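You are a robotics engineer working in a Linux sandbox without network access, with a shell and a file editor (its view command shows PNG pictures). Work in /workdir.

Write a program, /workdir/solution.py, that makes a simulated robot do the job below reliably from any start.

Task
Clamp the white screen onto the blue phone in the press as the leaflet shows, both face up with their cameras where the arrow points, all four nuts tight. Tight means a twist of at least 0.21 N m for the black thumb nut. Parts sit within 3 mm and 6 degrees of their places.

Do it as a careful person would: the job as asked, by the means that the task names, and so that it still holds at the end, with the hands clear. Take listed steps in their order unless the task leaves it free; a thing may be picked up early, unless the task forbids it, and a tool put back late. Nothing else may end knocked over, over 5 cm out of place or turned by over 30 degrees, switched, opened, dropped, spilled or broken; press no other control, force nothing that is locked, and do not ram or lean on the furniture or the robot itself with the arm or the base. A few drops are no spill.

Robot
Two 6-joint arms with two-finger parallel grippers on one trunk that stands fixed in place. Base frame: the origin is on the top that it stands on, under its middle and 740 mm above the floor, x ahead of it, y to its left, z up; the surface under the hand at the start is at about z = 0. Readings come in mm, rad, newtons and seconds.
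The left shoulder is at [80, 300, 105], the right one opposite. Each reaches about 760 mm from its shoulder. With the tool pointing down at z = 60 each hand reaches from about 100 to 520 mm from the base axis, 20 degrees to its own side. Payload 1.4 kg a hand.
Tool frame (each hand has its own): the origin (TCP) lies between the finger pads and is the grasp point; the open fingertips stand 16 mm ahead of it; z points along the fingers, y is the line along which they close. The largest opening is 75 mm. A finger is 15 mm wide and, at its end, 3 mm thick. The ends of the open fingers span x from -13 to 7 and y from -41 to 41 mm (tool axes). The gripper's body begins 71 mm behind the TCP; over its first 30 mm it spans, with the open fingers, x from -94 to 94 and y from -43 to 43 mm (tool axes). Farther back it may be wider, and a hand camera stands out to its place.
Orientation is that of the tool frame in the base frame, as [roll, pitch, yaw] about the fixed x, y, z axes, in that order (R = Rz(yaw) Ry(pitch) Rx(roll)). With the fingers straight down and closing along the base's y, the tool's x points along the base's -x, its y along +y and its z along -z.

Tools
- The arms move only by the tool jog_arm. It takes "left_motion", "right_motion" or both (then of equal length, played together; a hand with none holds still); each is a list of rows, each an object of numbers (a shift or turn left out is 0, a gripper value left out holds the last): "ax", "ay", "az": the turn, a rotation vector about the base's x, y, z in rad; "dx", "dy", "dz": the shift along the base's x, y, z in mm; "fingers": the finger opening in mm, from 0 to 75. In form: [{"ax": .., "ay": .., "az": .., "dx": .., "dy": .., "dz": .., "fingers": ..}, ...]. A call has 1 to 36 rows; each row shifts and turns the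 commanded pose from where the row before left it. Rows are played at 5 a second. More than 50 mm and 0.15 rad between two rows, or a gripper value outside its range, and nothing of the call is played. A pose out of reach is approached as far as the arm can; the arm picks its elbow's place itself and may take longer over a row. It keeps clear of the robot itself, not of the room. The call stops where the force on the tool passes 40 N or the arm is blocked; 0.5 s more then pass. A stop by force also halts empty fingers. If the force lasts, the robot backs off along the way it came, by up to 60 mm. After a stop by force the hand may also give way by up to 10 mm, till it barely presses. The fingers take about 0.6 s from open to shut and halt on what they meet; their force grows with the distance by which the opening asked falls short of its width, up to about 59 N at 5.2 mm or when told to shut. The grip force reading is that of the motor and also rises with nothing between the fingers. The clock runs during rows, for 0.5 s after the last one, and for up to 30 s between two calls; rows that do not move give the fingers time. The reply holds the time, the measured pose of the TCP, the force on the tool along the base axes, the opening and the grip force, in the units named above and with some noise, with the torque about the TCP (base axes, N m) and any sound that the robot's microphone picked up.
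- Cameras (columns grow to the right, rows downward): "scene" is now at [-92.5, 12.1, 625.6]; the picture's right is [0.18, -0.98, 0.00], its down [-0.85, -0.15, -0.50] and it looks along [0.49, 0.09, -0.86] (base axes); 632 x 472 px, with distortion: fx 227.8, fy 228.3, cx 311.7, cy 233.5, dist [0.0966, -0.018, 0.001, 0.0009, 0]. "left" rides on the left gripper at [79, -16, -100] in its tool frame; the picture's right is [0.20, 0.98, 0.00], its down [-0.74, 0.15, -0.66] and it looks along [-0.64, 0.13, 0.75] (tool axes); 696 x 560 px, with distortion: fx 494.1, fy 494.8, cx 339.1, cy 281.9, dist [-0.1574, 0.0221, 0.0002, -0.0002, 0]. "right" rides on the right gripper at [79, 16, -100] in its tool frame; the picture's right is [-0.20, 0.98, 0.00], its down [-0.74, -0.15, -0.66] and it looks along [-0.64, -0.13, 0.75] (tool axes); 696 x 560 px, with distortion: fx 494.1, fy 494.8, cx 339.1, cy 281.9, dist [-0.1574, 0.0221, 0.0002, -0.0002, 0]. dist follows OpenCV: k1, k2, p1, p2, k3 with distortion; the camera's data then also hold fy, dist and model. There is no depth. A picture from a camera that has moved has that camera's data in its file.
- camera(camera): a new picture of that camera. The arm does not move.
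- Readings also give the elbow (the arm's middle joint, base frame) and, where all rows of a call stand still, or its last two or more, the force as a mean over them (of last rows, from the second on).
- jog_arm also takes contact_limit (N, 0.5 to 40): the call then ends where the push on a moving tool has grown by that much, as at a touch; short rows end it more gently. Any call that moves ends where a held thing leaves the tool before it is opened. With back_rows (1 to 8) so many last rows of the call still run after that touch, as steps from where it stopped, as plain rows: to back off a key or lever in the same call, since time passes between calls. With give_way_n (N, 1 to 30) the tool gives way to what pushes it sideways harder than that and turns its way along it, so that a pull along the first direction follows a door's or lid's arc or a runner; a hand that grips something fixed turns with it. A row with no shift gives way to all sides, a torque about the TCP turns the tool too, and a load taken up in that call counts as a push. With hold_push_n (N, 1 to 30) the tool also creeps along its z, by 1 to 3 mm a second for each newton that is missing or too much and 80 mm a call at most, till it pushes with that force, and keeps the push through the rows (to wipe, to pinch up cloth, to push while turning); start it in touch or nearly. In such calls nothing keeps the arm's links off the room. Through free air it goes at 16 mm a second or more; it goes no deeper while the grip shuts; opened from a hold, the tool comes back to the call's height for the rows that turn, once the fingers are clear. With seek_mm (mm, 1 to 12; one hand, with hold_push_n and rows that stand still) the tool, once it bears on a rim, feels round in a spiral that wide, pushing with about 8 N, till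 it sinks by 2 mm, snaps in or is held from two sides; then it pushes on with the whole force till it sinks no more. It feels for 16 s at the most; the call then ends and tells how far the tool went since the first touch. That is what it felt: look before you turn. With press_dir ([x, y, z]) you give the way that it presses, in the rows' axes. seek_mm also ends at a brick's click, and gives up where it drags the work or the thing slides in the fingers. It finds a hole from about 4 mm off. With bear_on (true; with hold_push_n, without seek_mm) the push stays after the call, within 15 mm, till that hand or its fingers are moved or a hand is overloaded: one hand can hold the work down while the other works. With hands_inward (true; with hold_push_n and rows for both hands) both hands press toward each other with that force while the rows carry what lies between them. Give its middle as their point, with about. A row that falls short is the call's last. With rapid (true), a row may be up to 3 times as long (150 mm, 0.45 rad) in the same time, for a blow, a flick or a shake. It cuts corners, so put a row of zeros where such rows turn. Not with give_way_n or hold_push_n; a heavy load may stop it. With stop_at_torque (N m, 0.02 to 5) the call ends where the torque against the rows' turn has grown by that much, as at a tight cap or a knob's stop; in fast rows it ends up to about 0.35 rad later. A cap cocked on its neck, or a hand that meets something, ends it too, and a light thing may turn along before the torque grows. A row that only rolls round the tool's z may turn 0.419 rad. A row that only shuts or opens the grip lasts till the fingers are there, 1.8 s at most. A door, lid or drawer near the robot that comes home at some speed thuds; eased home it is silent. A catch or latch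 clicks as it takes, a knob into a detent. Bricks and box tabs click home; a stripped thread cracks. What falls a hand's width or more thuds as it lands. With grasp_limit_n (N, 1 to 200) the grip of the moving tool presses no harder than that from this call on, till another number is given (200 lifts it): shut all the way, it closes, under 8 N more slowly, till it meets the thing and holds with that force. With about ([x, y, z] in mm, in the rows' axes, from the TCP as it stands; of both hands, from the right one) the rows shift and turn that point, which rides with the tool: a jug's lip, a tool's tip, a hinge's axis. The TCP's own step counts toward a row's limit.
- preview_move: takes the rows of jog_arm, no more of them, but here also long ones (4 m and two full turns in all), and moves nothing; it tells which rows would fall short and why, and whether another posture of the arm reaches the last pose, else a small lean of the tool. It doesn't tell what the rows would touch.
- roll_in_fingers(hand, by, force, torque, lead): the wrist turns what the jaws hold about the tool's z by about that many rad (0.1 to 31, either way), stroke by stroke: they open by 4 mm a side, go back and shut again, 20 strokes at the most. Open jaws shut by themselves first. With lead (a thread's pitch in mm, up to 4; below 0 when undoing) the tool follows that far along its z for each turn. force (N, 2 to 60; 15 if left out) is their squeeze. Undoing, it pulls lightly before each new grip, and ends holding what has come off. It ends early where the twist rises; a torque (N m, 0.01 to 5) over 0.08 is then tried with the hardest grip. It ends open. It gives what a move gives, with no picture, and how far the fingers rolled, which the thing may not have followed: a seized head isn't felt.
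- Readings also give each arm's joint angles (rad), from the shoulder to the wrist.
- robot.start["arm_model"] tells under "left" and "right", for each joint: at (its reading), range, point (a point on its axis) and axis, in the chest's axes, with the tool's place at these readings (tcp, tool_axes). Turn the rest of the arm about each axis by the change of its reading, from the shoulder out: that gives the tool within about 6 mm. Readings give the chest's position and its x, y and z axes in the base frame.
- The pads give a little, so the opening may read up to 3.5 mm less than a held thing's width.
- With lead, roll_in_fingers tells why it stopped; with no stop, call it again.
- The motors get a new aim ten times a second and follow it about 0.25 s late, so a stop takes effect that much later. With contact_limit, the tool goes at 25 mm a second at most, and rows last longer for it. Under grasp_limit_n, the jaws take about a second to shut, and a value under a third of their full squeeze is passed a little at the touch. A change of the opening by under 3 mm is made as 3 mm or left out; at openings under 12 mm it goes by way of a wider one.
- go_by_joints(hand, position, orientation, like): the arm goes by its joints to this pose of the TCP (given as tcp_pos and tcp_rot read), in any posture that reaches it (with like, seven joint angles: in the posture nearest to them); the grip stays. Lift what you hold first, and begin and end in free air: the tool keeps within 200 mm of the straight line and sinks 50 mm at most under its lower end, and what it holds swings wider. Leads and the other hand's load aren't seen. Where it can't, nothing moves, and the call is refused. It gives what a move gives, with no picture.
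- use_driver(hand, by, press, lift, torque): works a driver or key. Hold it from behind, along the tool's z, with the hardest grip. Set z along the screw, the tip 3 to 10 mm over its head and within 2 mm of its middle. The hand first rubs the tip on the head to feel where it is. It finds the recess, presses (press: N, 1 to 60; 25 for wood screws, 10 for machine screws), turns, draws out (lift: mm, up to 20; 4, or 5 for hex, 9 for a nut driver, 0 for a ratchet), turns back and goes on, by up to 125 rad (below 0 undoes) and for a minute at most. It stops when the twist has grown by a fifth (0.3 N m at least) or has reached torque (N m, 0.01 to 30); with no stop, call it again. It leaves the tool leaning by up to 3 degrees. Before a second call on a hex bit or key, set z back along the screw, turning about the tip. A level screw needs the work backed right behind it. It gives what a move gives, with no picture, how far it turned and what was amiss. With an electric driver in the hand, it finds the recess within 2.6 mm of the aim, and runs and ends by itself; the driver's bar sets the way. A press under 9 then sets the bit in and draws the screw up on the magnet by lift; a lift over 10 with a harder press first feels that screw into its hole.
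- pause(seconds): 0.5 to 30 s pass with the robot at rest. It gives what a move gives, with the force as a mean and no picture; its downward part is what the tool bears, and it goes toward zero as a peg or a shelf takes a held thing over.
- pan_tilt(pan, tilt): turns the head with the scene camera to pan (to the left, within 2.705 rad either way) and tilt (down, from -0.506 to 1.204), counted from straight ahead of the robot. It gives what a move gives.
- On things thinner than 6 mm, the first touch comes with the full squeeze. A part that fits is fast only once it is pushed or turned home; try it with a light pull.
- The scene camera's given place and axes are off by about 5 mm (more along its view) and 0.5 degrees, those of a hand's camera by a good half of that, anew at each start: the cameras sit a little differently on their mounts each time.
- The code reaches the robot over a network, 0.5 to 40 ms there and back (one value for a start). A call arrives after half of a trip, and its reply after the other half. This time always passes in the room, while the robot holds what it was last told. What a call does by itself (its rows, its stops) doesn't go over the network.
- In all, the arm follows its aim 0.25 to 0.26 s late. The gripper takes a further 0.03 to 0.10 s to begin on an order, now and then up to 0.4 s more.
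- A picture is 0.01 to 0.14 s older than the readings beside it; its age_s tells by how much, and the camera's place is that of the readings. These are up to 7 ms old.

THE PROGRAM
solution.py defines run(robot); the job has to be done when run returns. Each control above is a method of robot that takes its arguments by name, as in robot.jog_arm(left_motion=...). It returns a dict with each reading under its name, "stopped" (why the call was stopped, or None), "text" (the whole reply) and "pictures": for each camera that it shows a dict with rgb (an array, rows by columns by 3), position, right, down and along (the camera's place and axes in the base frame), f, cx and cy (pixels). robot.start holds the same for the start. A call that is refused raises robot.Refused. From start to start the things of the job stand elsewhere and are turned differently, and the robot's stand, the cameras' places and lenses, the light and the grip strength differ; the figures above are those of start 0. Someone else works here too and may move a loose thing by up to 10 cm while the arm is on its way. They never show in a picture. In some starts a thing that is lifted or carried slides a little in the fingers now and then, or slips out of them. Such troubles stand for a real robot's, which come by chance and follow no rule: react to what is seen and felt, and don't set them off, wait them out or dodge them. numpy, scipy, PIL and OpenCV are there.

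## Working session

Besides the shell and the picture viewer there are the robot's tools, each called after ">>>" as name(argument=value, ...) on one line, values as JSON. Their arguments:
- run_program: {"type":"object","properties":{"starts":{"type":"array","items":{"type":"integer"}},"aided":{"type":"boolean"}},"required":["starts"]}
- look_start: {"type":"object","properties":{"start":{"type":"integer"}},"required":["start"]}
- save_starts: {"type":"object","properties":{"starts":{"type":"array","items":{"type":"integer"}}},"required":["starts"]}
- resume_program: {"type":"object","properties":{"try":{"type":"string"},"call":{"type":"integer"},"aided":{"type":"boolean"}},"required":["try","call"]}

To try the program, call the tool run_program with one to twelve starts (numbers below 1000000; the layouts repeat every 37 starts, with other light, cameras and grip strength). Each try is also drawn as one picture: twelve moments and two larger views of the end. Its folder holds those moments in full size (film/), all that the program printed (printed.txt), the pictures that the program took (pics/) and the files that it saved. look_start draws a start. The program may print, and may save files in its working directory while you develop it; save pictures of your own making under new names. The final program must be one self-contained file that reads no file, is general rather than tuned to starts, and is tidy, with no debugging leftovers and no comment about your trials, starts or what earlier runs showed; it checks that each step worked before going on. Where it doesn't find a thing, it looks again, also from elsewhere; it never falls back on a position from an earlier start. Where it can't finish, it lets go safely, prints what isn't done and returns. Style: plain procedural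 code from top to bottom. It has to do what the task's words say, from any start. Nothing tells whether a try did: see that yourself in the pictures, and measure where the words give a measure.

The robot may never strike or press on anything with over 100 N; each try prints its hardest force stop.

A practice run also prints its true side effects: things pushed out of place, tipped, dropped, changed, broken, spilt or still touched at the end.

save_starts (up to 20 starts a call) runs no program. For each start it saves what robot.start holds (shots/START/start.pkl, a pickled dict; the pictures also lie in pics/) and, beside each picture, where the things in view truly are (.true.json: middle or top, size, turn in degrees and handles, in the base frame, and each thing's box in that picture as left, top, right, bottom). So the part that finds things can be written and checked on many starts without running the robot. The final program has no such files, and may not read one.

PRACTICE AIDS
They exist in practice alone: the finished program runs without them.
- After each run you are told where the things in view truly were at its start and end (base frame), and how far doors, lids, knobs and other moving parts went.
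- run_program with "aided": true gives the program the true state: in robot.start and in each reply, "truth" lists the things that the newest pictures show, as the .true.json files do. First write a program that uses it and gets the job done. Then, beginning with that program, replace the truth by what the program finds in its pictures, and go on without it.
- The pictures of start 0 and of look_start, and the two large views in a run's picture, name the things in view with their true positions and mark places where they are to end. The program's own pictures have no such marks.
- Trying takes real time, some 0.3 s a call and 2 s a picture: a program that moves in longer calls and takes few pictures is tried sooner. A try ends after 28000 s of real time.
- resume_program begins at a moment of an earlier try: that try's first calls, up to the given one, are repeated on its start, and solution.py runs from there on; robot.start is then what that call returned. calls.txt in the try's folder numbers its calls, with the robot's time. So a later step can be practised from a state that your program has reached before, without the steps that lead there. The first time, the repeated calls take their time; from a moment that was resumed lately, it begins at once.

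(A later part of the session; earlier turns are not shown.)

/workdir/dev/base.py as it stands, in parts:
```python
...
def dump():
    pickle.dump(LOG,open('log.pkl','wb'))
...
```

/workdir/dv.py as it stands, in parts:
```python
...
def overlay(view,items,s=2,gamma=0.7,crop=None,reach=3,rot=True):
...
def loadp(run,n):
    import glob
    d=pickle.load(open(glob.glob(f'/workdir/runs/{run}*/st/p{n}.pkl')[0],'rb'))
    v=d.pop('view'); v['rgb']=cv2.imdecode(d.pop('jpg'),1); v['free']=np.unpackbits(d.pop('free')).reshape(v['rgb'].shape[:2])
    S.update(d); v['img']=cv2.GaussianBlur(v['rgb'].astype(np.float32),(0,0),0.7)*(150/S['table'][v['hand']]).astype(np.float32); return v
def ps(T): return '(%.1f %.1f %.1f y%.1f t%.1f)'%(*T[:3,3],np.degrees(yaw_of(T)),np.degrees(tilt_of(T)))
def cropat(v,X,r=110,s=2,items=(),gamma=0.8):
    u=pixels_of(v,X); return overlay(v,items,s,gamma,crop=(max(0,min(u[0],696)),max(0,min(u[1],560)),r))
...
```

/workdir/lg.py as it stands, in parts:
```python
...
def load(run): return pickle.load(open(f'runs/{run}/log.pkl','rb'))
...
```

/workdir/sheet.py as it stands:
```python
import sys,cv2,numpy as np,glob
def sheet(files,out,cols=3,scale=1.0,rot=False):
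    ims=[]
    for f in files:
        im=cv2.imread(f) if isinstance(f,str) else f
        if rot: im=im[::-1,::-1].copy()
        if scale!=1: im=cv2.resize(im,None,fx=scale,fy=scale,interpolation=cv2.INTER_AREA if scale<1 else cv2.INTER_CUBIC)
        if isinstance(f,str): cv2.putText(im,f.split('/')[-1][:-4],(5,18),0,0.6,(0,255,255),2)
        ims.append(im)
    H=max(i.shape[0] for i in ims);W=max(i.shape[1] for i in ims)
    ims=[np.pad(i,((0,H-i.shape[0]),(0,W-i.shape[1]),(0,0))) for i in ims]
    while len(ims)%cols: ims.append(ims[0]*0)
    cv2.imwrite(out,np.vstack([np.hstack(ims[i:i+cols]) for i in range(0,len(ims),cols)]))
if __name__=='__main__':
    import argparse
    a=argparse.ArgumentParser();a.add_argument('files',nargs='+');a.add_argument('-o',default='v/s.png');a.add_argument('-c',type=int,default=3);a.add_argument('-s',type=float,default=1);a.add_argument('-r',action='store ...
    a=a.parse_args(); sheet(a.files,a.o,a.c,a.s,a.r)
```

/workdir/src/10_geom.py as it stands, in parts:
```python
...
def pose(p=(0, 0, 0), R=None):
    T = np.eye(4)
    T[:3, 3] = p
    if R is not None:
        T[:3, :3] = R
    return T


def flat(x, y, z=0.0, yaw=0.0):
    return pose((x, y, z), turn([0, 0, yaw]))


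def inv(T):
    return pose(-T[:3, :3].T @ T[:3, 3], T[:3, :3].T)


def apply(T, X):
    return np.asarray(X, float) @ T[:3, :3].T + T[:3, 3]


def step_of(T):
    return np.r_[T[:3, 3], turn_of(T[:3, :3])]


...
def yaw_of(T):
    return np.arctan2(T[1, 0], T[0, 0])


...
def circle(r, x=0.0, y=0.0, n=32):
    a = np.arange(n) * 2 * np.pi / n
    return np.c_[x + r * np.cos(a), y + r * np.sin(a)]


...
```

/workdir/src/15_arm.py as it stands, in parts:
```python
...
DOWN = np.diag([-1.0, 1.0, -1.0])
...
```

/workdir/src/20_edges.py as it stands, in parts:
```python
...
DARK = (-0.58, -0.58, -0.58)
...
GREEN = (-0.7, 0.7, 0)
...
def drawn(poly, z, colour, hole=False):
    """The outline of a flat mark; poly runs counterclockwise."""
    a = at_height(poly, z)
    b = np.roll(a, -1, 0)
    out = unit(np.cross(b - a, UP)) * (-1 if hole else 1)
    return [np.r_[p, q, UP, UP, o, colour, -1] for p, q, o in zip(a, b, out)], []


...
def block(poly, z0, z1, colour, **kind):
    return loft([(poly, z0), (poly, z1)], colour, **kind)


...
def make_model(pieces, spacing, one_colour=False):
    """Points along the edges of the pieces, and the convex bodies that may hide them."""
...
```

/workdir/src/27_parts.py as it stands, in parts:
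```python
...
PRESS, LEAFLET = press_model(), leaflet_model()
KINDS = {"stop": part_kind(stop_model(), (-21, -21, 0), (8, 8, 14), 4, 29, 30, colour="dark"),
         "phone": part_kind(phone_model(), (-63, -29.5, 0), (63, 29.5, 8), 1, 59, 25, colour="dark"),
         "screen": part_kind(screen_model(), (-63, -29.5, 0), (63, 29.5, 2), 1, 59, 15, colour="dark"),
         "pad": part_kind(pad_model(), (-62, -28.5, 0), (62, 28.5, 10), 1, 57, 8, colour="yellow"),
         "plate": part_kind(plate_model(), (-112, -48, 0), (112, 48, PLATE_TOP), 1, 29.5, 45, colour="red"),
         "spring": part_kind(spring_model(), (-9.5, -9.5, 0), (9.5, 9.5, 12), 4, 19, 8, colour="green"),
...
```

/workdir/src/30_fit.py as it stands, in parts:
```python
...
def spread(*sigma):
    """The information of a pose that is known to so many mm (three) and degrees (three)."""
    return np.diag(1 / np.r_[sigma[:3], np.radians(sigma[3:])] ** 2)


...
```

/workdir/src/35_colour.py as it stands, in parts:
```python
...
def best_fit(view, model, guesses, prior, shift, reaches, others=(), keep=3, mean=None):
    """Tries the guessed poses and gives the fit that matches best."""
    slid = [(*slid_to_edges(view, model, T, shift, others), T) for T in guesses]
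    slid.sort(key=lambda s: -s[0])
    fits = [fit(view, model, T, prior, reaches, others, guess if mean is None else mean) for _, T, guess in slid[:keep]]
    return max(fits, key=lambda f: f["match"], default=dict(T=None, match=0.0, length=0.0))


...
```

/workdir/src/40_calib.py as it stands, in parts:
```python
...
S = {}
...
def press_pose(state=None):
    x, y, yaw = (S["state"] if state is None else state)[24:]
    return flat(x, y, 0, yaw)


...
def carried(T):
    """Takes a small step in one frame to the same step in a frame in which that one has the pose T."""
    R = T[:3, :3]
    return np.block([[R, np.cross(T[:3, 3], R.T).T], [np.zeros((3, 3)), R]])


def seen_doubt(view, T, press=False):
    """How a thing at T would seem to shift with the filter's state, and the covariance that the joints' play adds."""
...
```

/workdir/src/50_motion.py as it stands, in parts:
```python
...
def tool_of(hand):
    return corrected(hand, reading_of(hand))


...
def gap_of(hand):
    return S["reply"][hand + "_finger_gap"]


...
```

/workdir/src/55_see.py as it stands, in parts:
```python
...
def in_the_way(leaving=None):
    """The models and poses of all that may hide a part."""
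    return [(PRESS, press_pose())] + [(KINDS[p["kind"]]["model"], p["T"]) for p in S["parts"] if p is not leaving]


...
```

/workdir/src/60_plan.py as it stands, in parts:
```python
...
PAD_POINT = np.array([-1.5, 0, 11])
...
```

```bash
cd /workdir && cat > t22.py <<'E'
from dv import *
ims=[]
for n in (65,67,83,87):
    v=loadp('013_start6',n); h=v['hand']; T=tool_of(h)@inv(S['grip']); k=S['held']['kind']
    ims.append(cropat(v,T[:3,3],160 if k=='pad' else 70,1.5 if k=='pad' else 3.43,[(KINDS[k]['model'],T)]))
for n in (68,76):
    v=loadp('013_start6',n); ims.append(overlay(v,[],0.75))
sheet(ims,'v/s.png',3)
E
python3 t22.py
```

```text
(no output)
```

View /workdir/v/s.png

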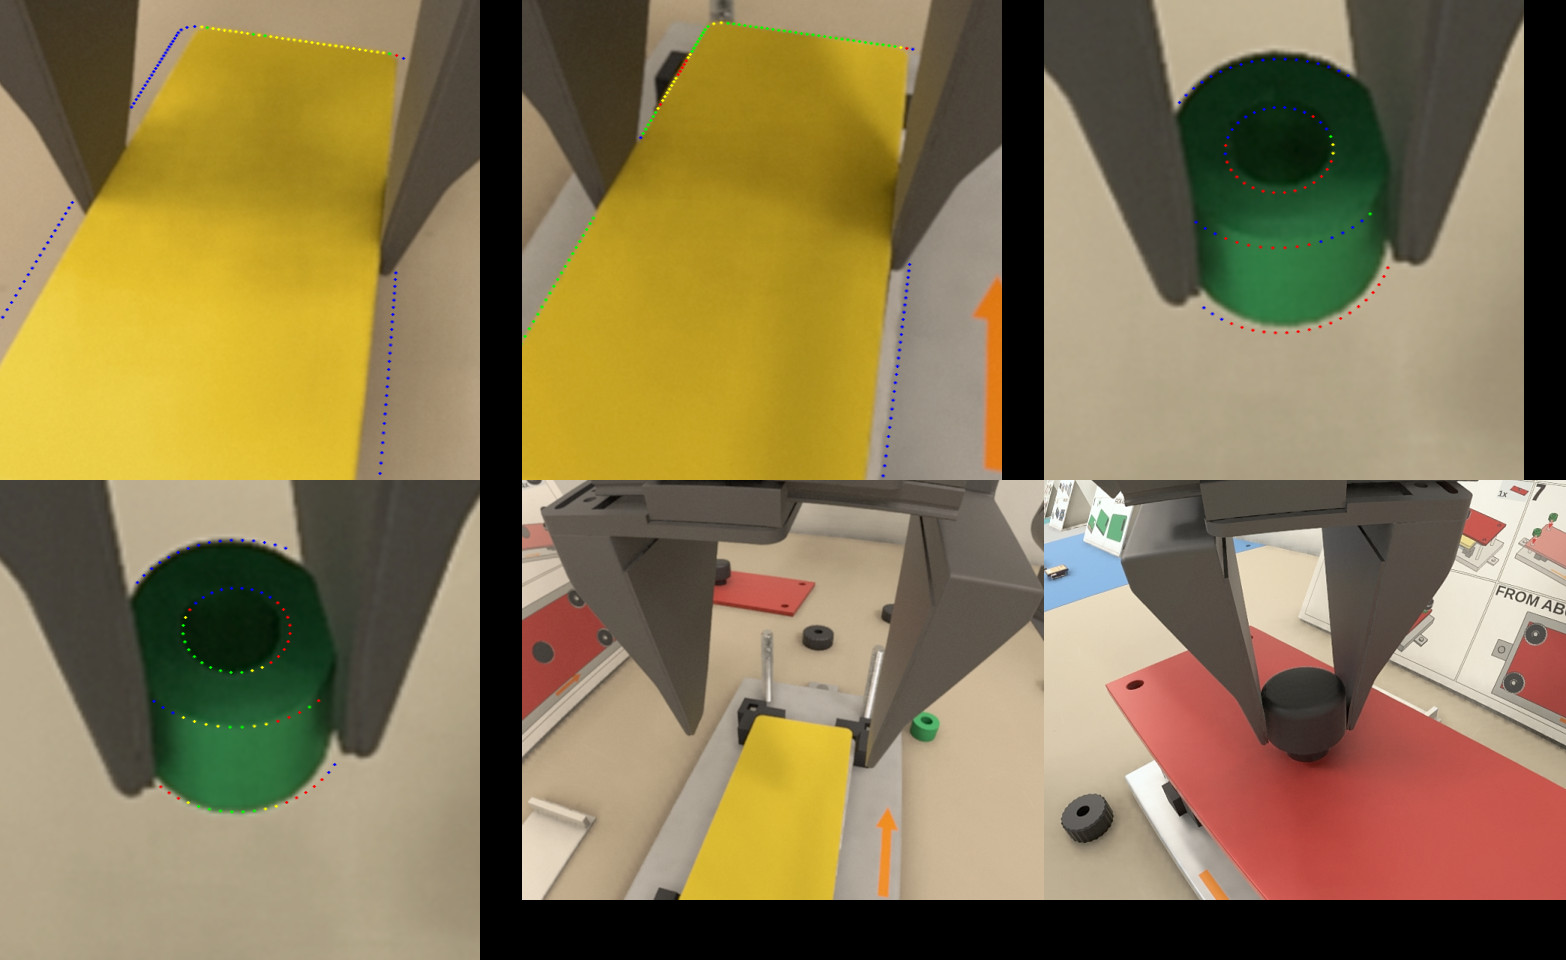

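```bash
cd /workdir && cat src/20_edges.py src/35_colour.py
```

```text
# ---------------------------------------------------------------- edge models
# An edge is a row: start, end, the normals of its two faces, the way out of the shape, the mix of red, green
# and blue in which the shape stands out (zeros: any), and its weight where both faces are seen.

ANY = (0, 0, 0)
DARK = (-0.58, -0.58, -0.58)
LIGHT = (0.58, 0.58, 0.58)
RED = (0.82, -0.41, -0.41)
ORANGE = (0.7, 0, -0.7)
GREEN = (-0.7, 0.7, 0)
YELLOW = (0.41, 0.41, -0.82)
BLUE = (-0.7, 0, 0.7)


def drawn(poly, z, colour, hole=False):
    """The outline of a flat mark; poly runs counterclockwise."""
    a = at_height(poly, z)
    b = np.roll(a, -1, 0)
    out = unit(np.cross(b - a, UP)) * (-1 if hole else 1)
    return [np.r_[p, q, UP, UP, o, colour, -1] for p, q, o in zip(a, b, out)], []


def loft(rings, colour, crease=0.5, smooth=False, solid=True):
    """A body through rings (polygon, height), from the bottom up."""
    rings = [at_height(p, z) for p, z in rings]
    n = len(rings[0])
    sides = [unit(np.cross(np.roll(a, -1, 0) - a, b - a)) for a, b in zip(rings, rings[1:])]
    faces = [np.tile(-UP, (n, 1))] + sides + [np.tile(UP, (n, 1))]
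    edges = []
    for k, ring in enumerate(rings):
        for i in range(n):
            f, g = faces[k][i], faces[k + 1][i]
            edges.append(np.r_[ring[i], ring[(i + 1) % n], f, g, unit(f + g), colour, crease])
            if k < len(sides):
                f, g = sides[k][i - 1], sides[k][i]
                edges.append(np.r_[ring[i], rings[k + 1][i], f, g, unit(f + g), colour, 0 if smooth else crease])
    planes = [np.r_[-UP, rings[0][0, 2]], np.r_[UP, -rings[-1][0, 2]]]
    planes += [np.r_[f, -f @ p] for ring, side in zip(rings, sides) for p, f in zip(ring, side)]
    return edges, [np.array(planes)] if solid else []


def block(poly, z0, z1, colour, **kind):
    return loft([(poly, z0), (poly, z1)], colour, **kind)


def only_hiding(piece):
    return [], piece[1]


def sample_count(length, spacing):
    return np.maximum(1, np.round(length / spacing)).astype(int)


def shifted(piece, T):
    R = T[:3, :3]
    edges = [np.r_[apply(T, e[:6].reshape(2, 3)).ravel(), (e[6:15].reshape(3, 3) @ R.T).ravel(), e[15:]] for e in piece[0]]
    return edges, [planes @ inv(T) for planes in piece[1]]


def make_model(pieces, spacing, one_colour=False):
    """Points along the edges of the pieces, and the convex bodies that may hide them."""
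    E = np.array([e for piece in pieces for e in piece[0]])
    length = np.linalg.norm(E[:, 3:6] - E[:, :3], axis=1)
    count = sample_count(length, spacing)
    index = np.repeat(np.arange(len(E)), count)
    t = np.concatenate([(np.arange(c) + 0.5) / c for c in count])[:, None]
    E = E[index]
    return dict(X=E[:, :3] * (1 - t) + E[:, 3:6] * t, along=unit(E[:, 3:6] - E[:, :3]), f=E[:, 6:9], g=E[:, 9:12],
                out=E[:, 12:15], colour=E[:, 15:18], crease=E[:, 18], span=(length / count)[index],
                bodies=[b for piece in pieces for b in piece[1]], one_colour=one_colour)

# ---------------------------------------------------------------- colours (the table top is scaled to a grey of 150)


def coloured(view, name):
    r, g, b = np.moveaxis(view["img"] + 4, 2, 0)
    if name == "dark":
        light = (r + g + b) / 3
        size = 2 * int(view["f"] ** 2 / 5000 + 4) + 1
        around = cv2.morphologyEx(light * view["free"], cv2.MORPH_CLOSE, np.ones((size, size), np.uint8))
        mask = (light < np.clip(0.55 * around, 45, 85)) & (r < 1.35 * g) & (g < 1.35 * r + 3)
    else:
        mask = {"green": (g > 1.45 * r) & (g > 1.1 * b) & (g > 28), "red": (r > 1.9 * g) & (g < 1.5 * b) & (r > 45),
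                "orange": (r > 1.2 * g) & (g > 1.2 * b), "yellow": (g > 1.8 * b) & (r < 1.3 * g) & (g > 70)}[name]
    return (mask * view["free"]).astype(np.uint8)


def blobs(view, mask, z, least, most):
    """Patches of a mask that cover so many square mm at the height z: their middle, area, long way and size."""
    count, labels, stats, _ = cv2.connectedComponentsWithStats(mask)
    found = []
    for k in range(1, count):
        if stats[k, 4] < 4:
            continue
        uv = np.argwhere(labels == k)[:, ::-1].astype(float)
        uv = uv[::1 + len(uv) // 3000]
        X, du, dv = [on_level(view, uv + d, z)[:, :2] for d in ((0, 0), (1, 0), (0, 1))]
        du, dv = du - X, dv - X
        cell = np.abs(du[:, 0] * dv[:, 1] - du[:, 1] * dv[:, 0]) + 1e-9
        area = cell.mean() * stats[k, 4]
        if least < area < most and np.abs(X).max() < 1200:
            middle = np.average(X, 0, cell)
            sizes, ways = np.linalg.eigh(np.cov(X.T, aweights=cell))
            found.append(dict(at=middle, area=area, yaw=np.arctan2(ways[1, 1], ways[0, 1]),
                              size=np.sqrt(12 * np.maximum(sizes[::-1], 0)), pixel=uv.mean(0), points=X))
    return found


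def table_colour(view):
    grid = [(x, y, 0) for x in range(90, 420, 10) for y in range(-230, 231, 10)]
    uv = pixels_of(view, grid)
    ahead = apply(inv(view["cam"]), grid)[:, 2] > 50
    u, v = np.round(uv[ahead & mask_at(view["free"], uv)]).astype(int).T
    colours = view["img"][v, u]
    colours = colours[colours.sum(1) > 0.6 * np.percentile(colours.sum(1), 80)]
    tint = colours / colours.sum(1, keepdims=True)
    crowd = (np.linalg.norm(tint[::5, None] - tint, axis=2) < 0.012)
    warm = np.argsort(tint[::5, 0] - tint[::5, 2]).argsort() / len(crowd)
    return np.median(colours[crowd[np.argmax(crowd.sum(1) * (0.2 + warm))]], 0)


def best_fit(view, model, guesses, prior, shift, reaches, others=(), keep=3, mean=None):
    """Tries the guessed poses and gives the fit that matches best."""
    slid = [(*slid_to_edges(view, model, T, shift, others), T) for T in guesses]
    slid.sort(key=lambda s: -s[0])
    fits = [fit(view, model, T, prior, reaches, others, guess if mean is None else mean) for _, T, guess in slid[:keep]]
    return max(fits, key=lambda f: f["match"], default=dict(T=None, match=0.0, length=0.0))


def colours_at(view, X):
    """The picture's colours at those of the points that it shows."""
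    uv = pixels_of(view, X)
    seen = mask_at(view["free"], uv) & (apply(inv(view["cam"]), X)[:, 2] > 20)
    u, v = np.round(uv[seen]).astype(int).T
    return view["img"][v, u], seen


def arrow_evidence(view, T):
    """Above zero where the arrows on the press lie as T has them, below where they lie the other way round."""
    marks = at_height([(x, y) for x in (20, 22, 24) for y in (-10, -9, 9, 10)] + [(x, -52) for x in range(-20, 21, 3)], SLAB_TOP)
    sides = [colours_at(view, apply(T @ flat(0, 0, 0, a), marks))[0] @ ORANGE for a in (0, np.pi)]
    return sides[0].mean() - sides[1].mean() if min(map(len, sides)) > 8 else 0.0


def find_press(view):
    guesses = [flat(*b["at"], 0, b["yaw"] + a) for b in blobs(view, coloured(view, "orange"), SLAB_TOP, 300, 2500)
               for a in (0, np.pi)]
    prior = spread(20, 20, 3, 0.5, 0.5, 10)
    found = best_fit(view, PRESS, guesses, prior, 4, (5, 4, 3, 2, 2), keep=4)
    if found["match"] > 0 and arrow_evidence(view, found["T"]) < 0:
        found = fit(view, PRESS, found["T"] @ flat(0, 0, 0, np.pi), prior, (3, 2, 2))
    return found


def find_leaflet(view, press):
    guesses = [press @ flat(x, 282) for x in range(-180, 181, 30)]
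    return best_fit(view, LEAFLET, guesses, spread(40, 15, 5, 0.7, 0.7, 4), 10, (6, 4, 3, 2, 2))
```

```bash
cd /workdir && cat > t23.py <<'E'
from dv import *
import os
V=[]
for run in ('013_start6','013_start1'):
    for n in range(60,200):
        if not os.path.exists(f'runs/{run}/st/p{n}.pkl'): continue
        v=loadp(run,n)
        if S['held'] and S['held']['kind']=='spring':
            h=v['hand']; tool=tool_of(h); T=tool@inv(S['grip'])
            T=T@flat(0,0,0,yaw_of(inv(T)@tool@pose(R=DOWN)))
            V.append((run,n,v,T,tool,gap_of(h),in_the_way(S['held'])))
pickle.dump(V,open('/tmp/V.pkl','wb'))
print([(r[-1],n,round(g,1)) for r,n,v,T,t,g,o in V])
ims=[cropat(v,apply(T,(0,0,6)),60,3,[],0.6) for r,n,v,T,t,g,o in V[::2]][:12]
sheet(ims,'v/s.png',4)
E
python3 t23.py
```

```text
[('6', 83, 16.0), ('6', 87, 15.3), ('6', 91, 15.5), ('6', 95, 15.0), ('6', 99, 15.3), ('6', 103, 15.5), ('6', 107, 15.5), ('6', 111, 15.1), ('6', 115, 15.3), ('6', 118, 15.7), ('1', 80, 16.0), ('1', 81, 16.0), ('1', 82, 16.0), ('1', 86, 15.6), ('1', 87, 15.6), ('1', 90, 16.8), ('1', 91, 16.8), ('1', 92, 16.8), ('1', 96, 16.4), ('1', 100, 16.0), ('1', 101, 16.0), ('1', 102, 16.0), ('1', 106, 16.4), ('1', 107, 16.4), ('1', 108, 16.4)]
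```

View /workdir/v/s.png

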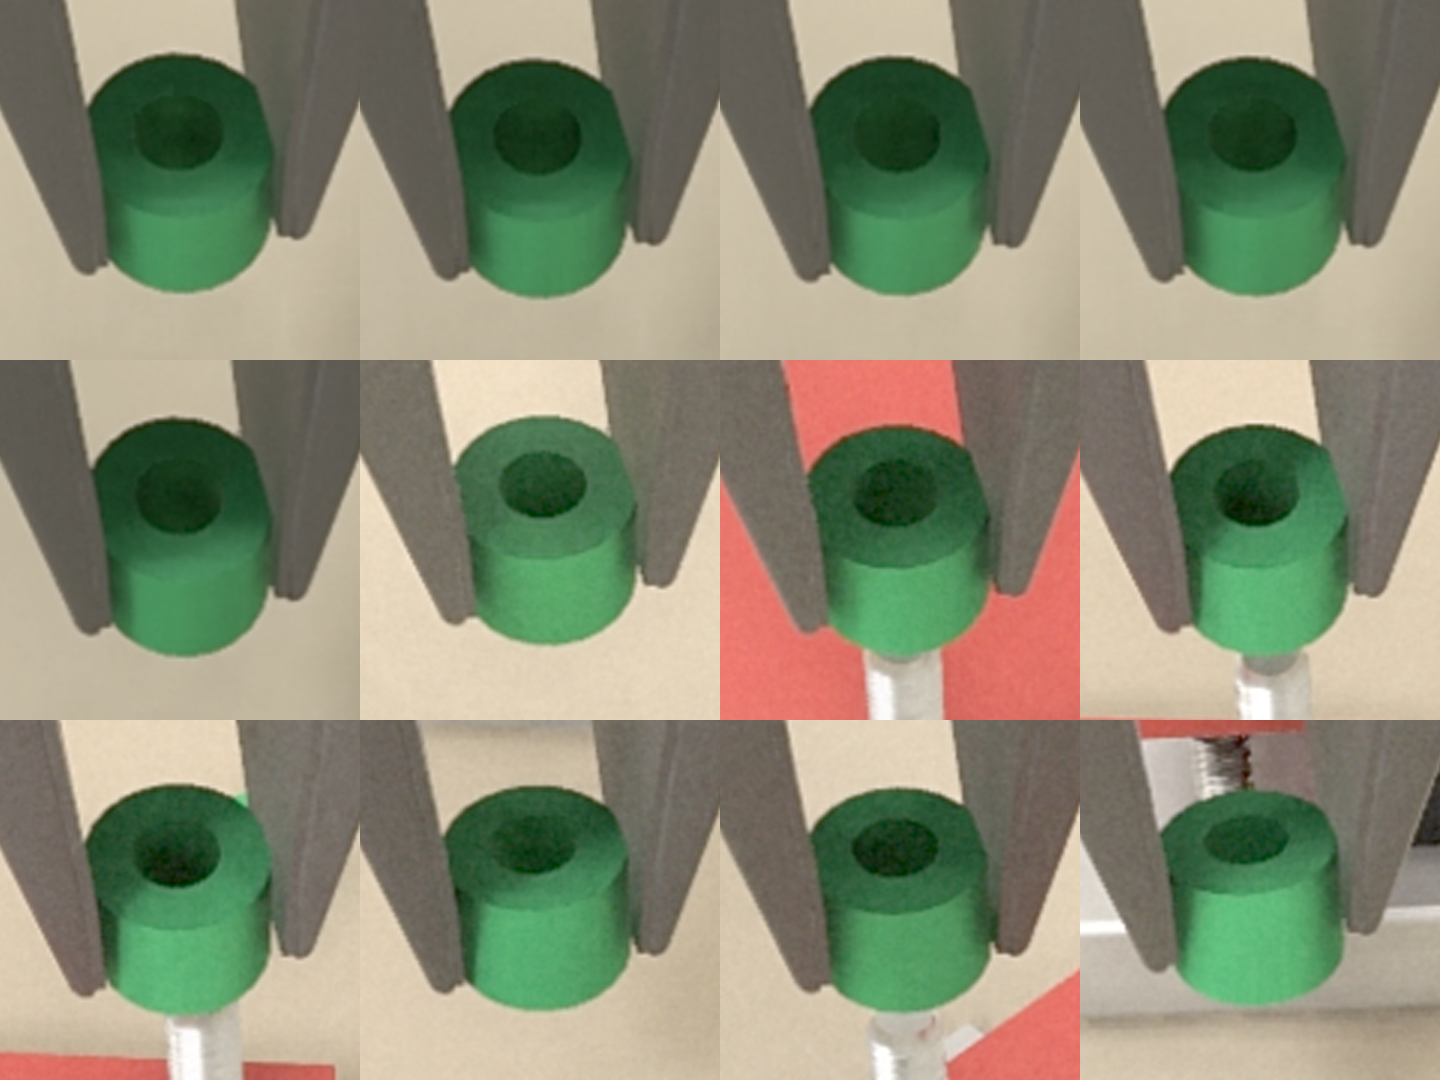

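```bash
cd /workdir && cat > t24.py <<'E'
from dv import *
V=pickle.load(open('/tmp/V.pkl','rb'))
def mod(r,h,hole,s,col):
    return make_model([block(circle(r)*(1,s), 0, h, col, crease=0.3, smooth=True), drawn(circle(hole, n=16)*(1,s), h, DARK)], 1.0)
def ev(m):
    out=[];d=[]
    for run,n,v,T,tool,g,o in V[::2]:
        G=carried(inv(inv(T)@tool@pose(PAD_POINT))); prior=G.T@spread(3,0.4,3,0.6,3,0.6)@G
        f=best_fit(v,m,[T],prior,15,(5,4,3,2,2),o,mean=T); out.append(f['match']); d.append(step_of(inv(T)@f['T'])[:3])
    return '%.2f min %.2f'%(np.mean(out),np.min(out)),np.mean(d,0),np.std(d,0)
C=(-0.85,0.45,-0.25)
print('old',ev(mod(9.4,12,4.3,1,GREEN)))
for r in (9.0,9.2,9.4,9.6):
  for s in (1,0.94):
    for hole in (4.3,4.5):
      print(r,s,hole,ev(mod(r,12,hole,s,C)))
E
python3 t24.py
```

```text
old ('0.55 min 0.35', array([ 0.71, -0.1 , -0.5 ]), array([0.39, 0.2 , 0.55]))
9.0 1 4.3 ('0.73 min 0.56', array([-0.9 ,  0.03,  1.35]), array([0.34, 0.17, 0.4 ]))
9.0 1 4.5 ('0.64 min 0.50', array([-1.01,  0.02,  1.41]), array([0.3 , 0.13, 0.41]))
9.0 0.94 4.3 ('0.83 min 0.72', array([-1.69,  0.18,  2.18]), array([0.58, 0.26, 0.65]))
9.0 0.94 4.5 ('0.75 min 0.67', array([-1.7 ,  0.17,  2.13]), array([0.6 , 0.25, 0.68]))
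9.2 1 4.3 ('0.72 min 0.60', array([-0.17, -0.03,  0.51]), array([0.31, 0.18, 0.34]))
9.2 1 4.5 ('0.66 min 0.55', array([-0.31, -0.02,  0.61]), array([0.3 , 0.13, 0.32]))
9.2 0.94 4.3 ('0.84 min 0.73', array([-0.63,  0.03,  1.01]), array([0.5 , 0.26, 0.45]))
9.2 0.94 4.5 ('0.80 min 0.68', array([-0.68,  0.04,  1.01]), array([0.48, 0.25, 0.45]))
9.4 1 4.3 ('0.68 min 0.54', array([ 0.57, -0.09, -0.34]), array([0.34, 0.19, 0.38]))
9.4 1 4.5 ('0.65 min 0.52', array([ 0.42, -0.05, -0.23]), array([0.32, 0.14, 0.41]))
9.4 0.94 4.3 ('0.83 min 0.71', array([ 0.36, -0.11, -0.09]), array([0.44, 0.26, 0.38]))
9.4 0.94 4.5 ('0.80 min 0.69', array([ 0.26, -0.08, -0.04]), array([0.4 , 0.24, 0.38]))
9.6 1 4.3 ('0.65 min 0.50', array([ 1.32, -0.16, -1.2 ]), array([0.37, 0.21, 0.56]))
9.6 1 4.5 ('0.62 min 0.49', array([ 1.17, -0.08, -1.08]), array([0.36, 0.15, 0.6 ]))
9.6 0.94 4.3 ('0.81 min 0.67', array([ 1.31, -0.22, -1.15]), array([0.43, 0.25, 0.51]))
9.6 0.94 4.5 ('0.80 min 0.64', array([ 1.15, -0.19, -1.05]), array([0.39, 0.25, 0.54]))
```

```bash
cd /workdir && sed -i '/^print(.old/,$d' t24.py && cat >> t24.py <<'E'
for r,s,hole,h in ((9.35,.92,4.3,12),(9.35,.89,4.3,12),(9.35,.86,4.3,12),(9.35,.92,4.1,12),(9.35,.89,4.5,12),(9.35,.92,4.3,12.4),(9.35,.92,4.3,11.6),(9.5,.89,4.4,12),(9.5,.89,4.4,12.4)):
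      print(r,s,hole,h,ev(mod(r,h,hole,s,C)))
m=mod(9.35,12,4.3,.92,C);ims=[]
for run,n,v,T,tool,g,o in V[::3]:
    G=carried(inv(inv(T)@tool@pose(PAD_POINT))); prior=G.T@spread(3,0.4,3,0.6,3,0.6)@G
    f=best_fit(v,m,[T],prior,15,(5,4,3,2,2),o,mean=T); ims.append(cropat(v,apply(T,(0,0,6)),50,3.5,[(m,f['T'])],0.6))
sheet(ims[:8],'v/s.png',4)
E
python3 t24.py; grep -h -A6 '"rubber spring' shots/0/pics/000_scene.true.json | head -20
```

```text
9.35 0.92 4.3 12 ('0.84 min 0.73', array([-0.13, -0.04,  0.44]), array([0.51, 0.27, 0.44]))
9.35 0.89 4.3 12 ('0.82 min 0.71', array([-0.65,  0.03,  0.96]), array([0.57, 0.27, 0.49]))
9.35 0.86 4.3 12 ('0.76 min 0.64', array([-0.99,  0.07,  1.31]), array([0.56, 0.22, 0.45]))
9.35 0.92 4.1 12 ('0.78 min 0.71', array([ 0.05, -0.05,  0.34]), array([0.56, 0.25, 0.44]))
9.35 0.89 4.5 12 ('0.82 min 0.70', array([-0.74,  0.04,  1.  ]), array([0.57, 0.29, 0.49]))
9.35 0.92 4.3 12.4 ('0.83 min 0.72', array([ 0.95, -0.17, -0.82]), array([0.69, 0.26, 0.46]))
9.35 0.92 4.3 11.6 ('0.84 min 0.73', array([-1.19,  0.09,  1.7 ]), array([0.61, 0.27, 0.48]))
9.5 0.89 4.4 12 ('0.83 min 0.71', array([ 0.13, -0.08,  0.08]), array([0.54, 0.28, 0.53]))
9.5 0.89 4.4 12.4 ('0.82 min 0.72', array([ 1.2 , -0.21, -1.18]), array([0.62, 0.26, 0.51]))
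{"time_s": 0.0, "things": [{"name": "corner stop", "centre": [557.0, 252.0, 7.0], "size": [29.0, 29.0, 14.0], "yaw": 171.0, "tilt": 0, "foot_top_z": [0.0, 14.0], "box": [276, 156, 284, 166]}, {"name": "corner stop", "centre": [176.0, 160.0, 7.0], "size": [29.0, 29.0, 14.0], "yaw": 20.0, "tilt": 0, "foot_top_z": [0.0, 14.0], "box": [274, 248, 285, 259]}, {"name": "corner stop", "centre": [358.0, 262.0, 7.0], "size": [29.0, 29.0, 14.0], "yaw": -137.0, "tilt": 0, "foot_top_z": [0.0, 14.0], "box": [259, 196, 269, 206]}, {"name": "corner stop", "centre": [170.0, -25.0, 7.0], "size": [29.0, 29.0, 14.0], "yaw": -74.0, "tilt": 0, "foot_top_z": [0.0, 14.0], "box": [335, 259, 347, 271]}, {"name": "blue phone body", "centre": [436.0, 255.0, 15.0], "size": [126.0, 59.0, 8.0], "yaw": -89.0, "tilt": 0, "foot_top_z": [11.0, 19.0], "box": [252, 174, 291, 192]}, {"name": "white screen", "centre": [440.0, 94.0, 12.0], "size": [126.0, 59.0, 2.0], "yaw": -95.0, "tilt": 0, "foot_top_z": [11.0, 13.0], "box": [297, 179, 335, 199]}, {"name": "yellow foam pad", "centre": [320.0, 432.0, 5.0], "size": [124.0, 57.0, 10.0], "yaw": -42.0, "tilt": 0, "foot_top_z": [0.0, 10.0], "box": [210, 188, 232, 211]}, {"name": "red press plate", "centre": [476.0, -317.0, 17.0], "size": [224.0, 96.0, 34.0], "yaw": -5.0, "tilt": 0, "foot_top_z": [0.0, 34.0], "box": [421, 170, 456, 229]}, {"name": "rubber spring", "centre": [173.0, 68.0, 6.0], "size": [19.0, 19.0, 12.0], "yaw": 103.0, "tilt": 0, "foot_top_z": [0.0, 12.0], "box": [306, 255, 313, 263]}, {"name": "rubber spring", "centre": [227.0, -330.0, 6.0], "size": [19.0, 19.0, 12.0], "yaw": -16.0, "tilt": 0, "foot_top_z": [0.0, 12.0], "box": [447, 262, 457, 270]}, {"name": "rubber spring", "centre": [318.0, -381.0, 6.0], "size": [19.0, 19.0, 12.0], "yaw": 92.0, "tilt":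 0, "foot_top_z": [0.0, 12.0], "box": [463, 238, 472, 245]}, {"name": "rubber spring", "centre": [189.0, -194.0, 6.0], "size": [19.0, 19.0, 12.0], "yaw": 2.0, "tilt": 0, "foot_top_z": [0.0, 12.0], "box": [397, 266, 406, 274]}, {"name": "black thumb nut", "centre": [258.0, -209.0, 7.0], "size": [30.0, 30.0, 13.0], "yaw": -111.0, "tilt": 0, "foot_top_z": [0.0, 13.0], "box": [400, 243, 412, 254]}, {"name": "black thumb nut", "centre": [249.0, -8.0, 7.0], "size": [30.0, 30.0, 13.0], "yaw": 90.0, "tilt": 0, "foot_top_z": [0.0, 13.0], "box": [334, 236, 343, 246]}, {"name": "black thumb nut", "centre": [235.0, -109.0, 7.0], "size": [30.0, 30.0, 13.0], "yaw": -70.0, "tilt": 0, "foot_top_z": [0.0, 13.0], "box": [366, 245, 377, 256]}, {"name": "black thumb nut", "centre": [249.0, -274.0, 7.0], "size": [30.0, 30.0, 13.0], "yaw": 168.0, "tilt": 0, "foot_top_z": [0.0, 13.0], "box": [423, 250, 436, 261]}]}
```

View /workdir/v/s.png

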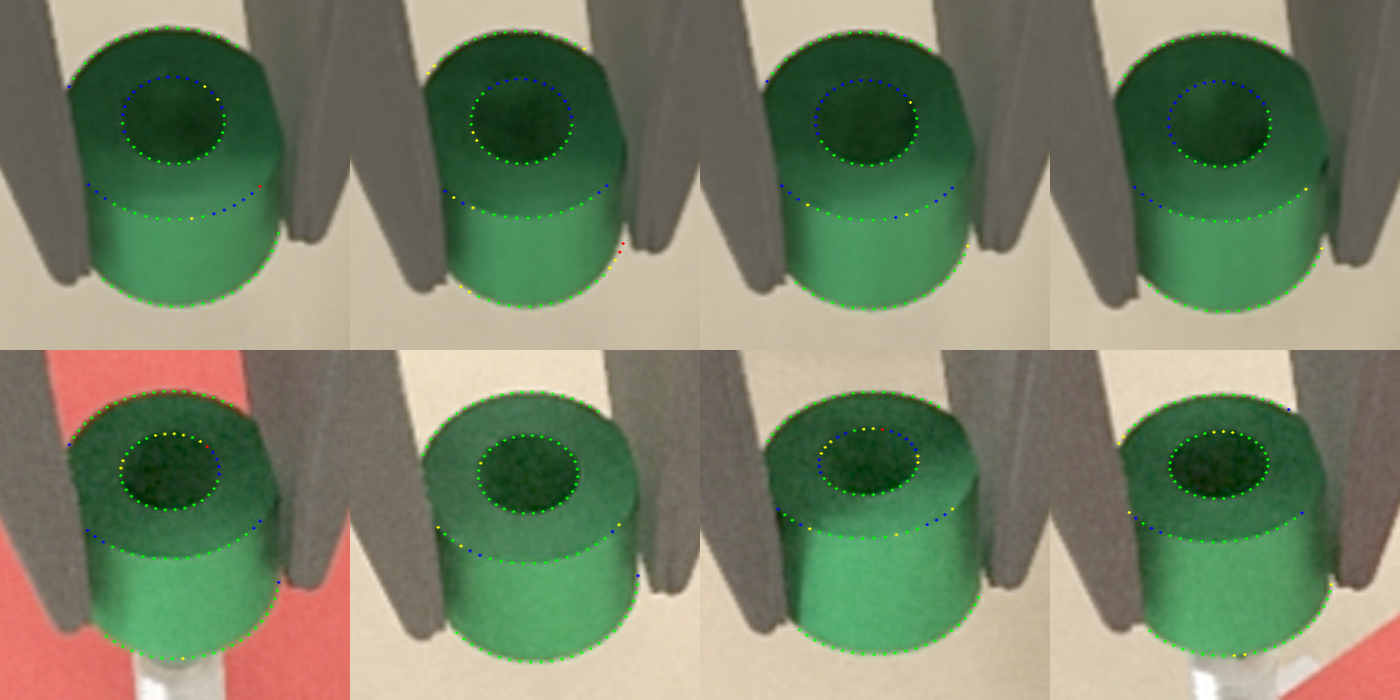

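```bash
cd /workdir && grep "stroke\|\] nut (\|screw" runs/013_start1/log.txt | head -34 | sed 's/stopped in row/S/' | cut -c1-170; grep -n "spring True" runs/013_start1/log.txt
```

```text
[408 p117] screw (306.2 -170.7 67.9 y91.5 t0.0) 0.0 15
[409 p117] stroke 0 None miss [ 0.3 -0.4 -0.4 -0.4  0.4  0.1] F [ 2.2  0.9 -0.6] T [-0.05, 0.02, -0.01] 28.4
[412 p118] nut (98.3 -35.1 58.8 y-179.9 t0.3)
[415 p118] stroke 1 None miss [ 0.2  0.3  0.1 -0.5  0.4  0.9] F [1.2 0.9 2. ] T [0.04, -0.21, 0.05] 29.2
[420 p118] stroke 2 None miss [-0.3  0.1 -0.2 -0.4  0.   0.9] F [ 2.6 -1.   0.4] T [0.1, -0.14, 0.05] 28.4
[425 p118] stroke 3 None miss [-0.1 -0.3  0.4 -0.2 -0.4  0.7] F [ 2.7  1.  -0.1] T [-0.06, 0.1, 0.05] 29.2
[428 p119] nut (98.7 -35.0 56.2 y-179.9 t0.3)
[432 p119] stroke 4 None miss [-0.2 -0.2  0.1 -0.1 -0.   0.7] F [2.8 0.  0.5] T [0.12, -0.1, 0.02] 28.4
[437 p119] stroke 5 None miss [ 0.  -0.4  0.3 -0.2  0.   0.7] F [-1.4  0.1 -0.1] T [0.09, -0.15, 0.03] 29.2
[442 p119] stroke 6 None miss [-0.4  0.3  0.1 -0.  -0.2  1.1] F [ 3.2  0.7 -0.3] T [0.03, -0.07, 0.09] 28.8
[445 p120] nut (99.0 -34.9 54.1 y-179.9 t0.4)
[448 p120] stroke 7 None miss [-0.4  1.2 -0.4  0.  -0.5  0.8] F [3.5 0.4 1.6] T [-0.01, -0.05, 0.04] 29.2
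[453 p120] stroke 8 None miss [ 0.1 -0.2 -0.3 -0.1 -0.5  1. ] F [ 4.1  2.1 -0.2] T [-0.02, 0.15, 0.05] 28.8
[458 p120] stroke 9 None miss [-0.3  1.2  0.5  0.  -0.5  0.8] F [ 0.7 -1.6  0. ] T [0.14, -0.05, 0.04] 29.2
[461 p121] nut (98.8 -34.9 51.9 y-179.9 t0.2)
[465 p121] stroke 10 None miss [ 0.3 -0.2 -0.1 -0.3  0.3  1.2] F [1.8 0.8 0.3] T [-0.06, -0.16, 0.09] 28.8
[470 p121] stroke 11 None miss [-0.1  0.6  0.1  0.   0.   1.3] F [1.3 0.7 2.9] T [0.03, -0.21, 0.03] 29.2
[475 p121] stroke 12 None miss [-0.3  1.   0.1  0.3 -0.5  0.7] F [3.1 0.3 1.2] T [-0.02, 0.2, 0.1] 28.8
[478 p122] nut (99.1 -35.0 49.5 y-179.9 t0.2)
[481 p122] stroke 13 None miss [ 0.1  0.3 -0.4  0.  -0.1  1.2] F [3.  2.1 1. ] T [-0.07, 0.15, 0.11] 28.8
[486 p122] stroke 14 None miss [-0.4 -0.1  0.  -0.  -0.5  2. ] F [ 2.1 -1.2 -0.2] T [0.04, -0.09, 0.26] 28.8
[491 p122] stroke 15 None miss [-0.3  0.1 -0.7 -0.2 -0.7  1.8] F [4.3 0.1 0.7] T [-0.07, 0.14, 0.27] 28.8
[494 p123] nut (98.5 -35.1 48.4 y-179.9 t0.4)
[497 p123] stroke 16 None miss [-0.4  0.5 -0.3 -0.2 -0.4  2. ] F [ 4.1 -0.4  2.5] T [0.03, -0.2, 0.18] 29.2
[502 p123] stroke 17 None miss [-0.4 -0.7 -0.2 -0.4 -0.8  2.1] F [-0.2 -1.7 -0.8] T [0.02, -0.05, 0.23] 29.2
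[507 p123] stroke 18 None miss [-0.1 -1.1 -0.5 -0.6 -0.3  2.4] F [3.6 0.4 2.4] T [0.0, -0.15, 0.26] 28.8
[510 p124] nut (98.9 -34.9 47.7 y-179.9 t0.1)
[513 p124] stroke 19 S 13 (right hand): the torque grew by the amount asked; the commanded pose is now the measured one miss [  5.5   4.2   1.4  -1.   -4.  138.4] F [1.  
[516 p125] nut (98.3 -34.9 48.1 y-179.9 t0.3)
[520 p125] stroke 20 None miss [-0.4 -0.2  0.2 -0.2 -0.5  2.1] F [ 3.9 -1.   2.8] T [-0.04, 0.14, 0.24] 28.8
[525 p125] stroke 21 None miss [ 0.1  4.2  0.5  1.4 -0.8  2.1] F [2.4 3.7 1.6] T [-0.05, -0.05, 0.23] 29.2
[528 p126] nut (98.3 -34.8 48.2 y-179.9 t0.3)
[531 p126] stroke 22 None miss [ 0.2 -1.2 -0.1 -0.6 -0.8  2.2] F [3.7 0.4 0.6] T [-0.11, 0.06, 0.27] 29.2
[536 p126] stroke 23 None miss [ 0.3 -1.  -0.6 -0.3 -0.3  2.1] F [1.4 0.  1.8] T [-0.05, 0.04, 0.26] 29.2
333:[375 p109] spring True 375
```

```bash
cd /workdir && cat > t25.py <<'E'
from dv import *
ims=[]
for n in (75,76,77,79):
    v=loadp('013_start6',n); h=v['hand']; S['held']['T']=tool_of(h)@inv(S['grip'])
    P=press_pose(); H,play=seen_doubt(v,P,True); doubt=H@S['doubt']@H.T+play
    f=best_fit(v,PRESS,[P],np.linalg.inv(doubt),8,(5,4,3,2,2),in_the_way()[1:],mean=P)
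    print(n,round(f['match'],2),round(f['length']),step_of(inv(P)@f['T'])*[1,1,1,57,57,57],np.sqrt(np.diag(doubt))*[1,1,1,57,57,57], ps(inv(P)@S['held']['T']))
    ims.append(overlay(v,[(PRESS,f['T'],in_the_way()[1:]),(KINDS['plate']['model'],S['held']['T'])],1.1))
sheet(ims[:2],'v/s.png',2)
E
python3 t25.py
```

```text
75 0.73 256 [-0.82  1.77  0.51  0.18  0.22 -0.15] [1.09 1.06 0.68 0.2  0.21 0.21] (0.8 -0.4 81.5 y179.5 t0.2)
76 0.72 260 [-0.73  1.91  0.41  0.2   0.19 -0.17] [1.09 1.05 0.68 0.2  0.21 0.21] (0.1 0.7 77.9 y179.8 t0.1)
77 0.7 257 [-0.76  1.94  0.48  0.2   0.21 -0.18] [1.08 1.04 0.68 0.2  0.21 0.21] (0.7 0.5 73.9 y180.0 t0.1)
79 0.88 341 [-1.79  0.3   0.9   0.02  0.28  0.1 ] [1.08 1.04 0.68 0.2  0.21 0.21] (-0.1 -0.2 73.0 y-179.8 t0.2)
```

View /workdir/v/s.png

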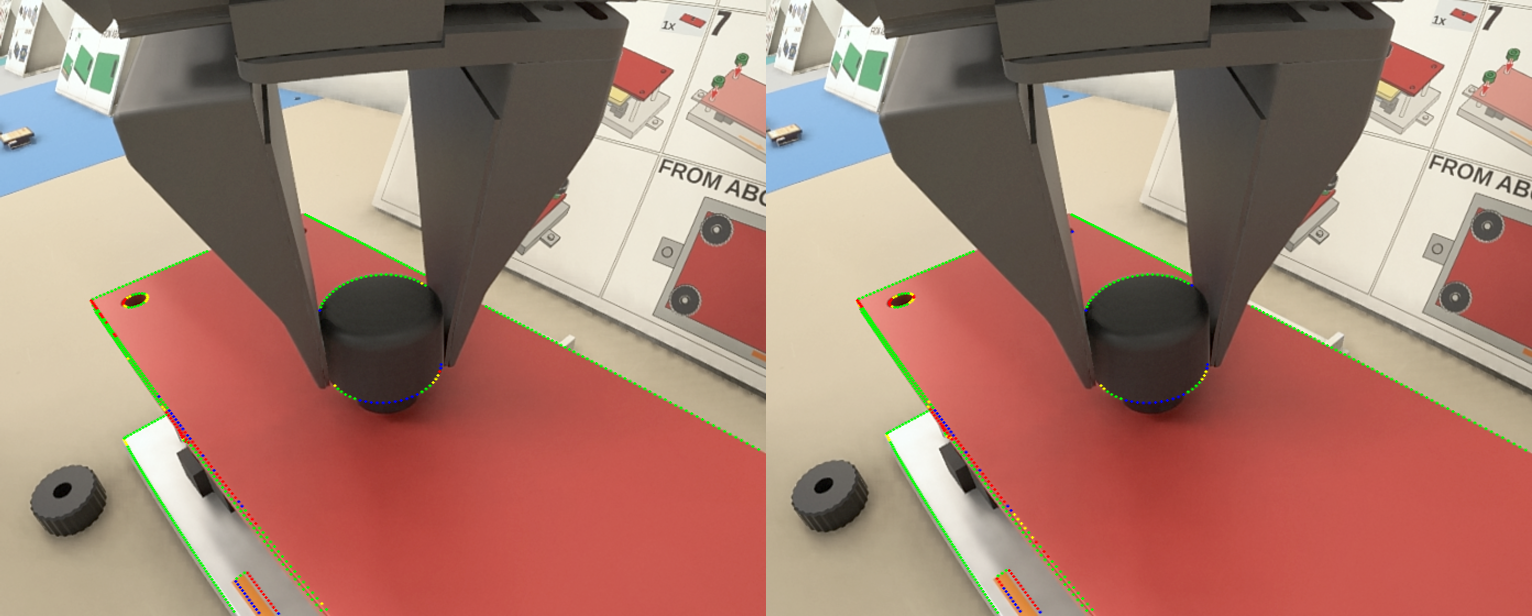

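```bash
cd /workdir && cat > t23.py <<'E'
from dv import *
import os
V=[]
for run in ('013_start1',):
    for n in range(108,150):
        if not os.path.exists(f'runs/{run}/st/p{n}.pkl'): continue
        v=loadp(run,n)
        if S['held'] and S['held']['kind']=='nut' and not S['held']['placed']:
            h=v['hand']; tool=tool_of(h); T=tool@inv(S['grip'])
            V.append((run,n,v,T,tool,gap_of(h),in_the_way(S['held'])))
print([(r[-1],n,round(g,1)) for r,n,v,T,t,g,o in V])
ims=[]
for run,n,v,T,tool,g,o in V[:8]:
    m=KINDS['nut']['model']
    G=carried(inv(inv(T)@tool@pose(PAD_POINT))); prior=G.T@spread(3,0.4,3,0.6,3,0.6)@G
    f=best_fit(v,m,[T],prior,15,(5,4,3,2,2),o,mean=T); print(n,round(f['match'],2),step_of(inv(T)@f['T'])[:3]); ims.append(cropat(v,apply(T,(0,0,6)),75,2.5,[(m,f['T'])],0.5))
sheet(ims,'v/s.png',4)
E
python3 t23.py; sed -n 372,378p runs/013_start1/calls.txt | cut -c1-150
```

```text
[('1', 112, 28.8), ('1', 115, 28.4), ('1', 116, 28.4), ('1', 117, 28.4), ('1', 135, 28.4), ('1', 136, 28.4), ('1', 137, 28.4)]
112 0.53 [ 1.69 -0.62  0.69]
115 0.61 [ 0.86 -0.26  0.43]
116 0.85 [ 0.22  0.01 -0.19]
117 0.81 [ 0.02 -0.03 -0.01]
135 0.63 [ 0.59 -0.32  0.15]
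136 0.79 [ 0.07 -0.15  0.11]
137 0.81 [ 0.11  0.03 -0.12]
372 511.0 s jog_arm
373 511.9 s jog_arm
374 513.1 s jog_arm
375 513.1 s camera
376 518.1 s jog_arm
377 518.2 s camera
378 519.2 s jog_arm
```

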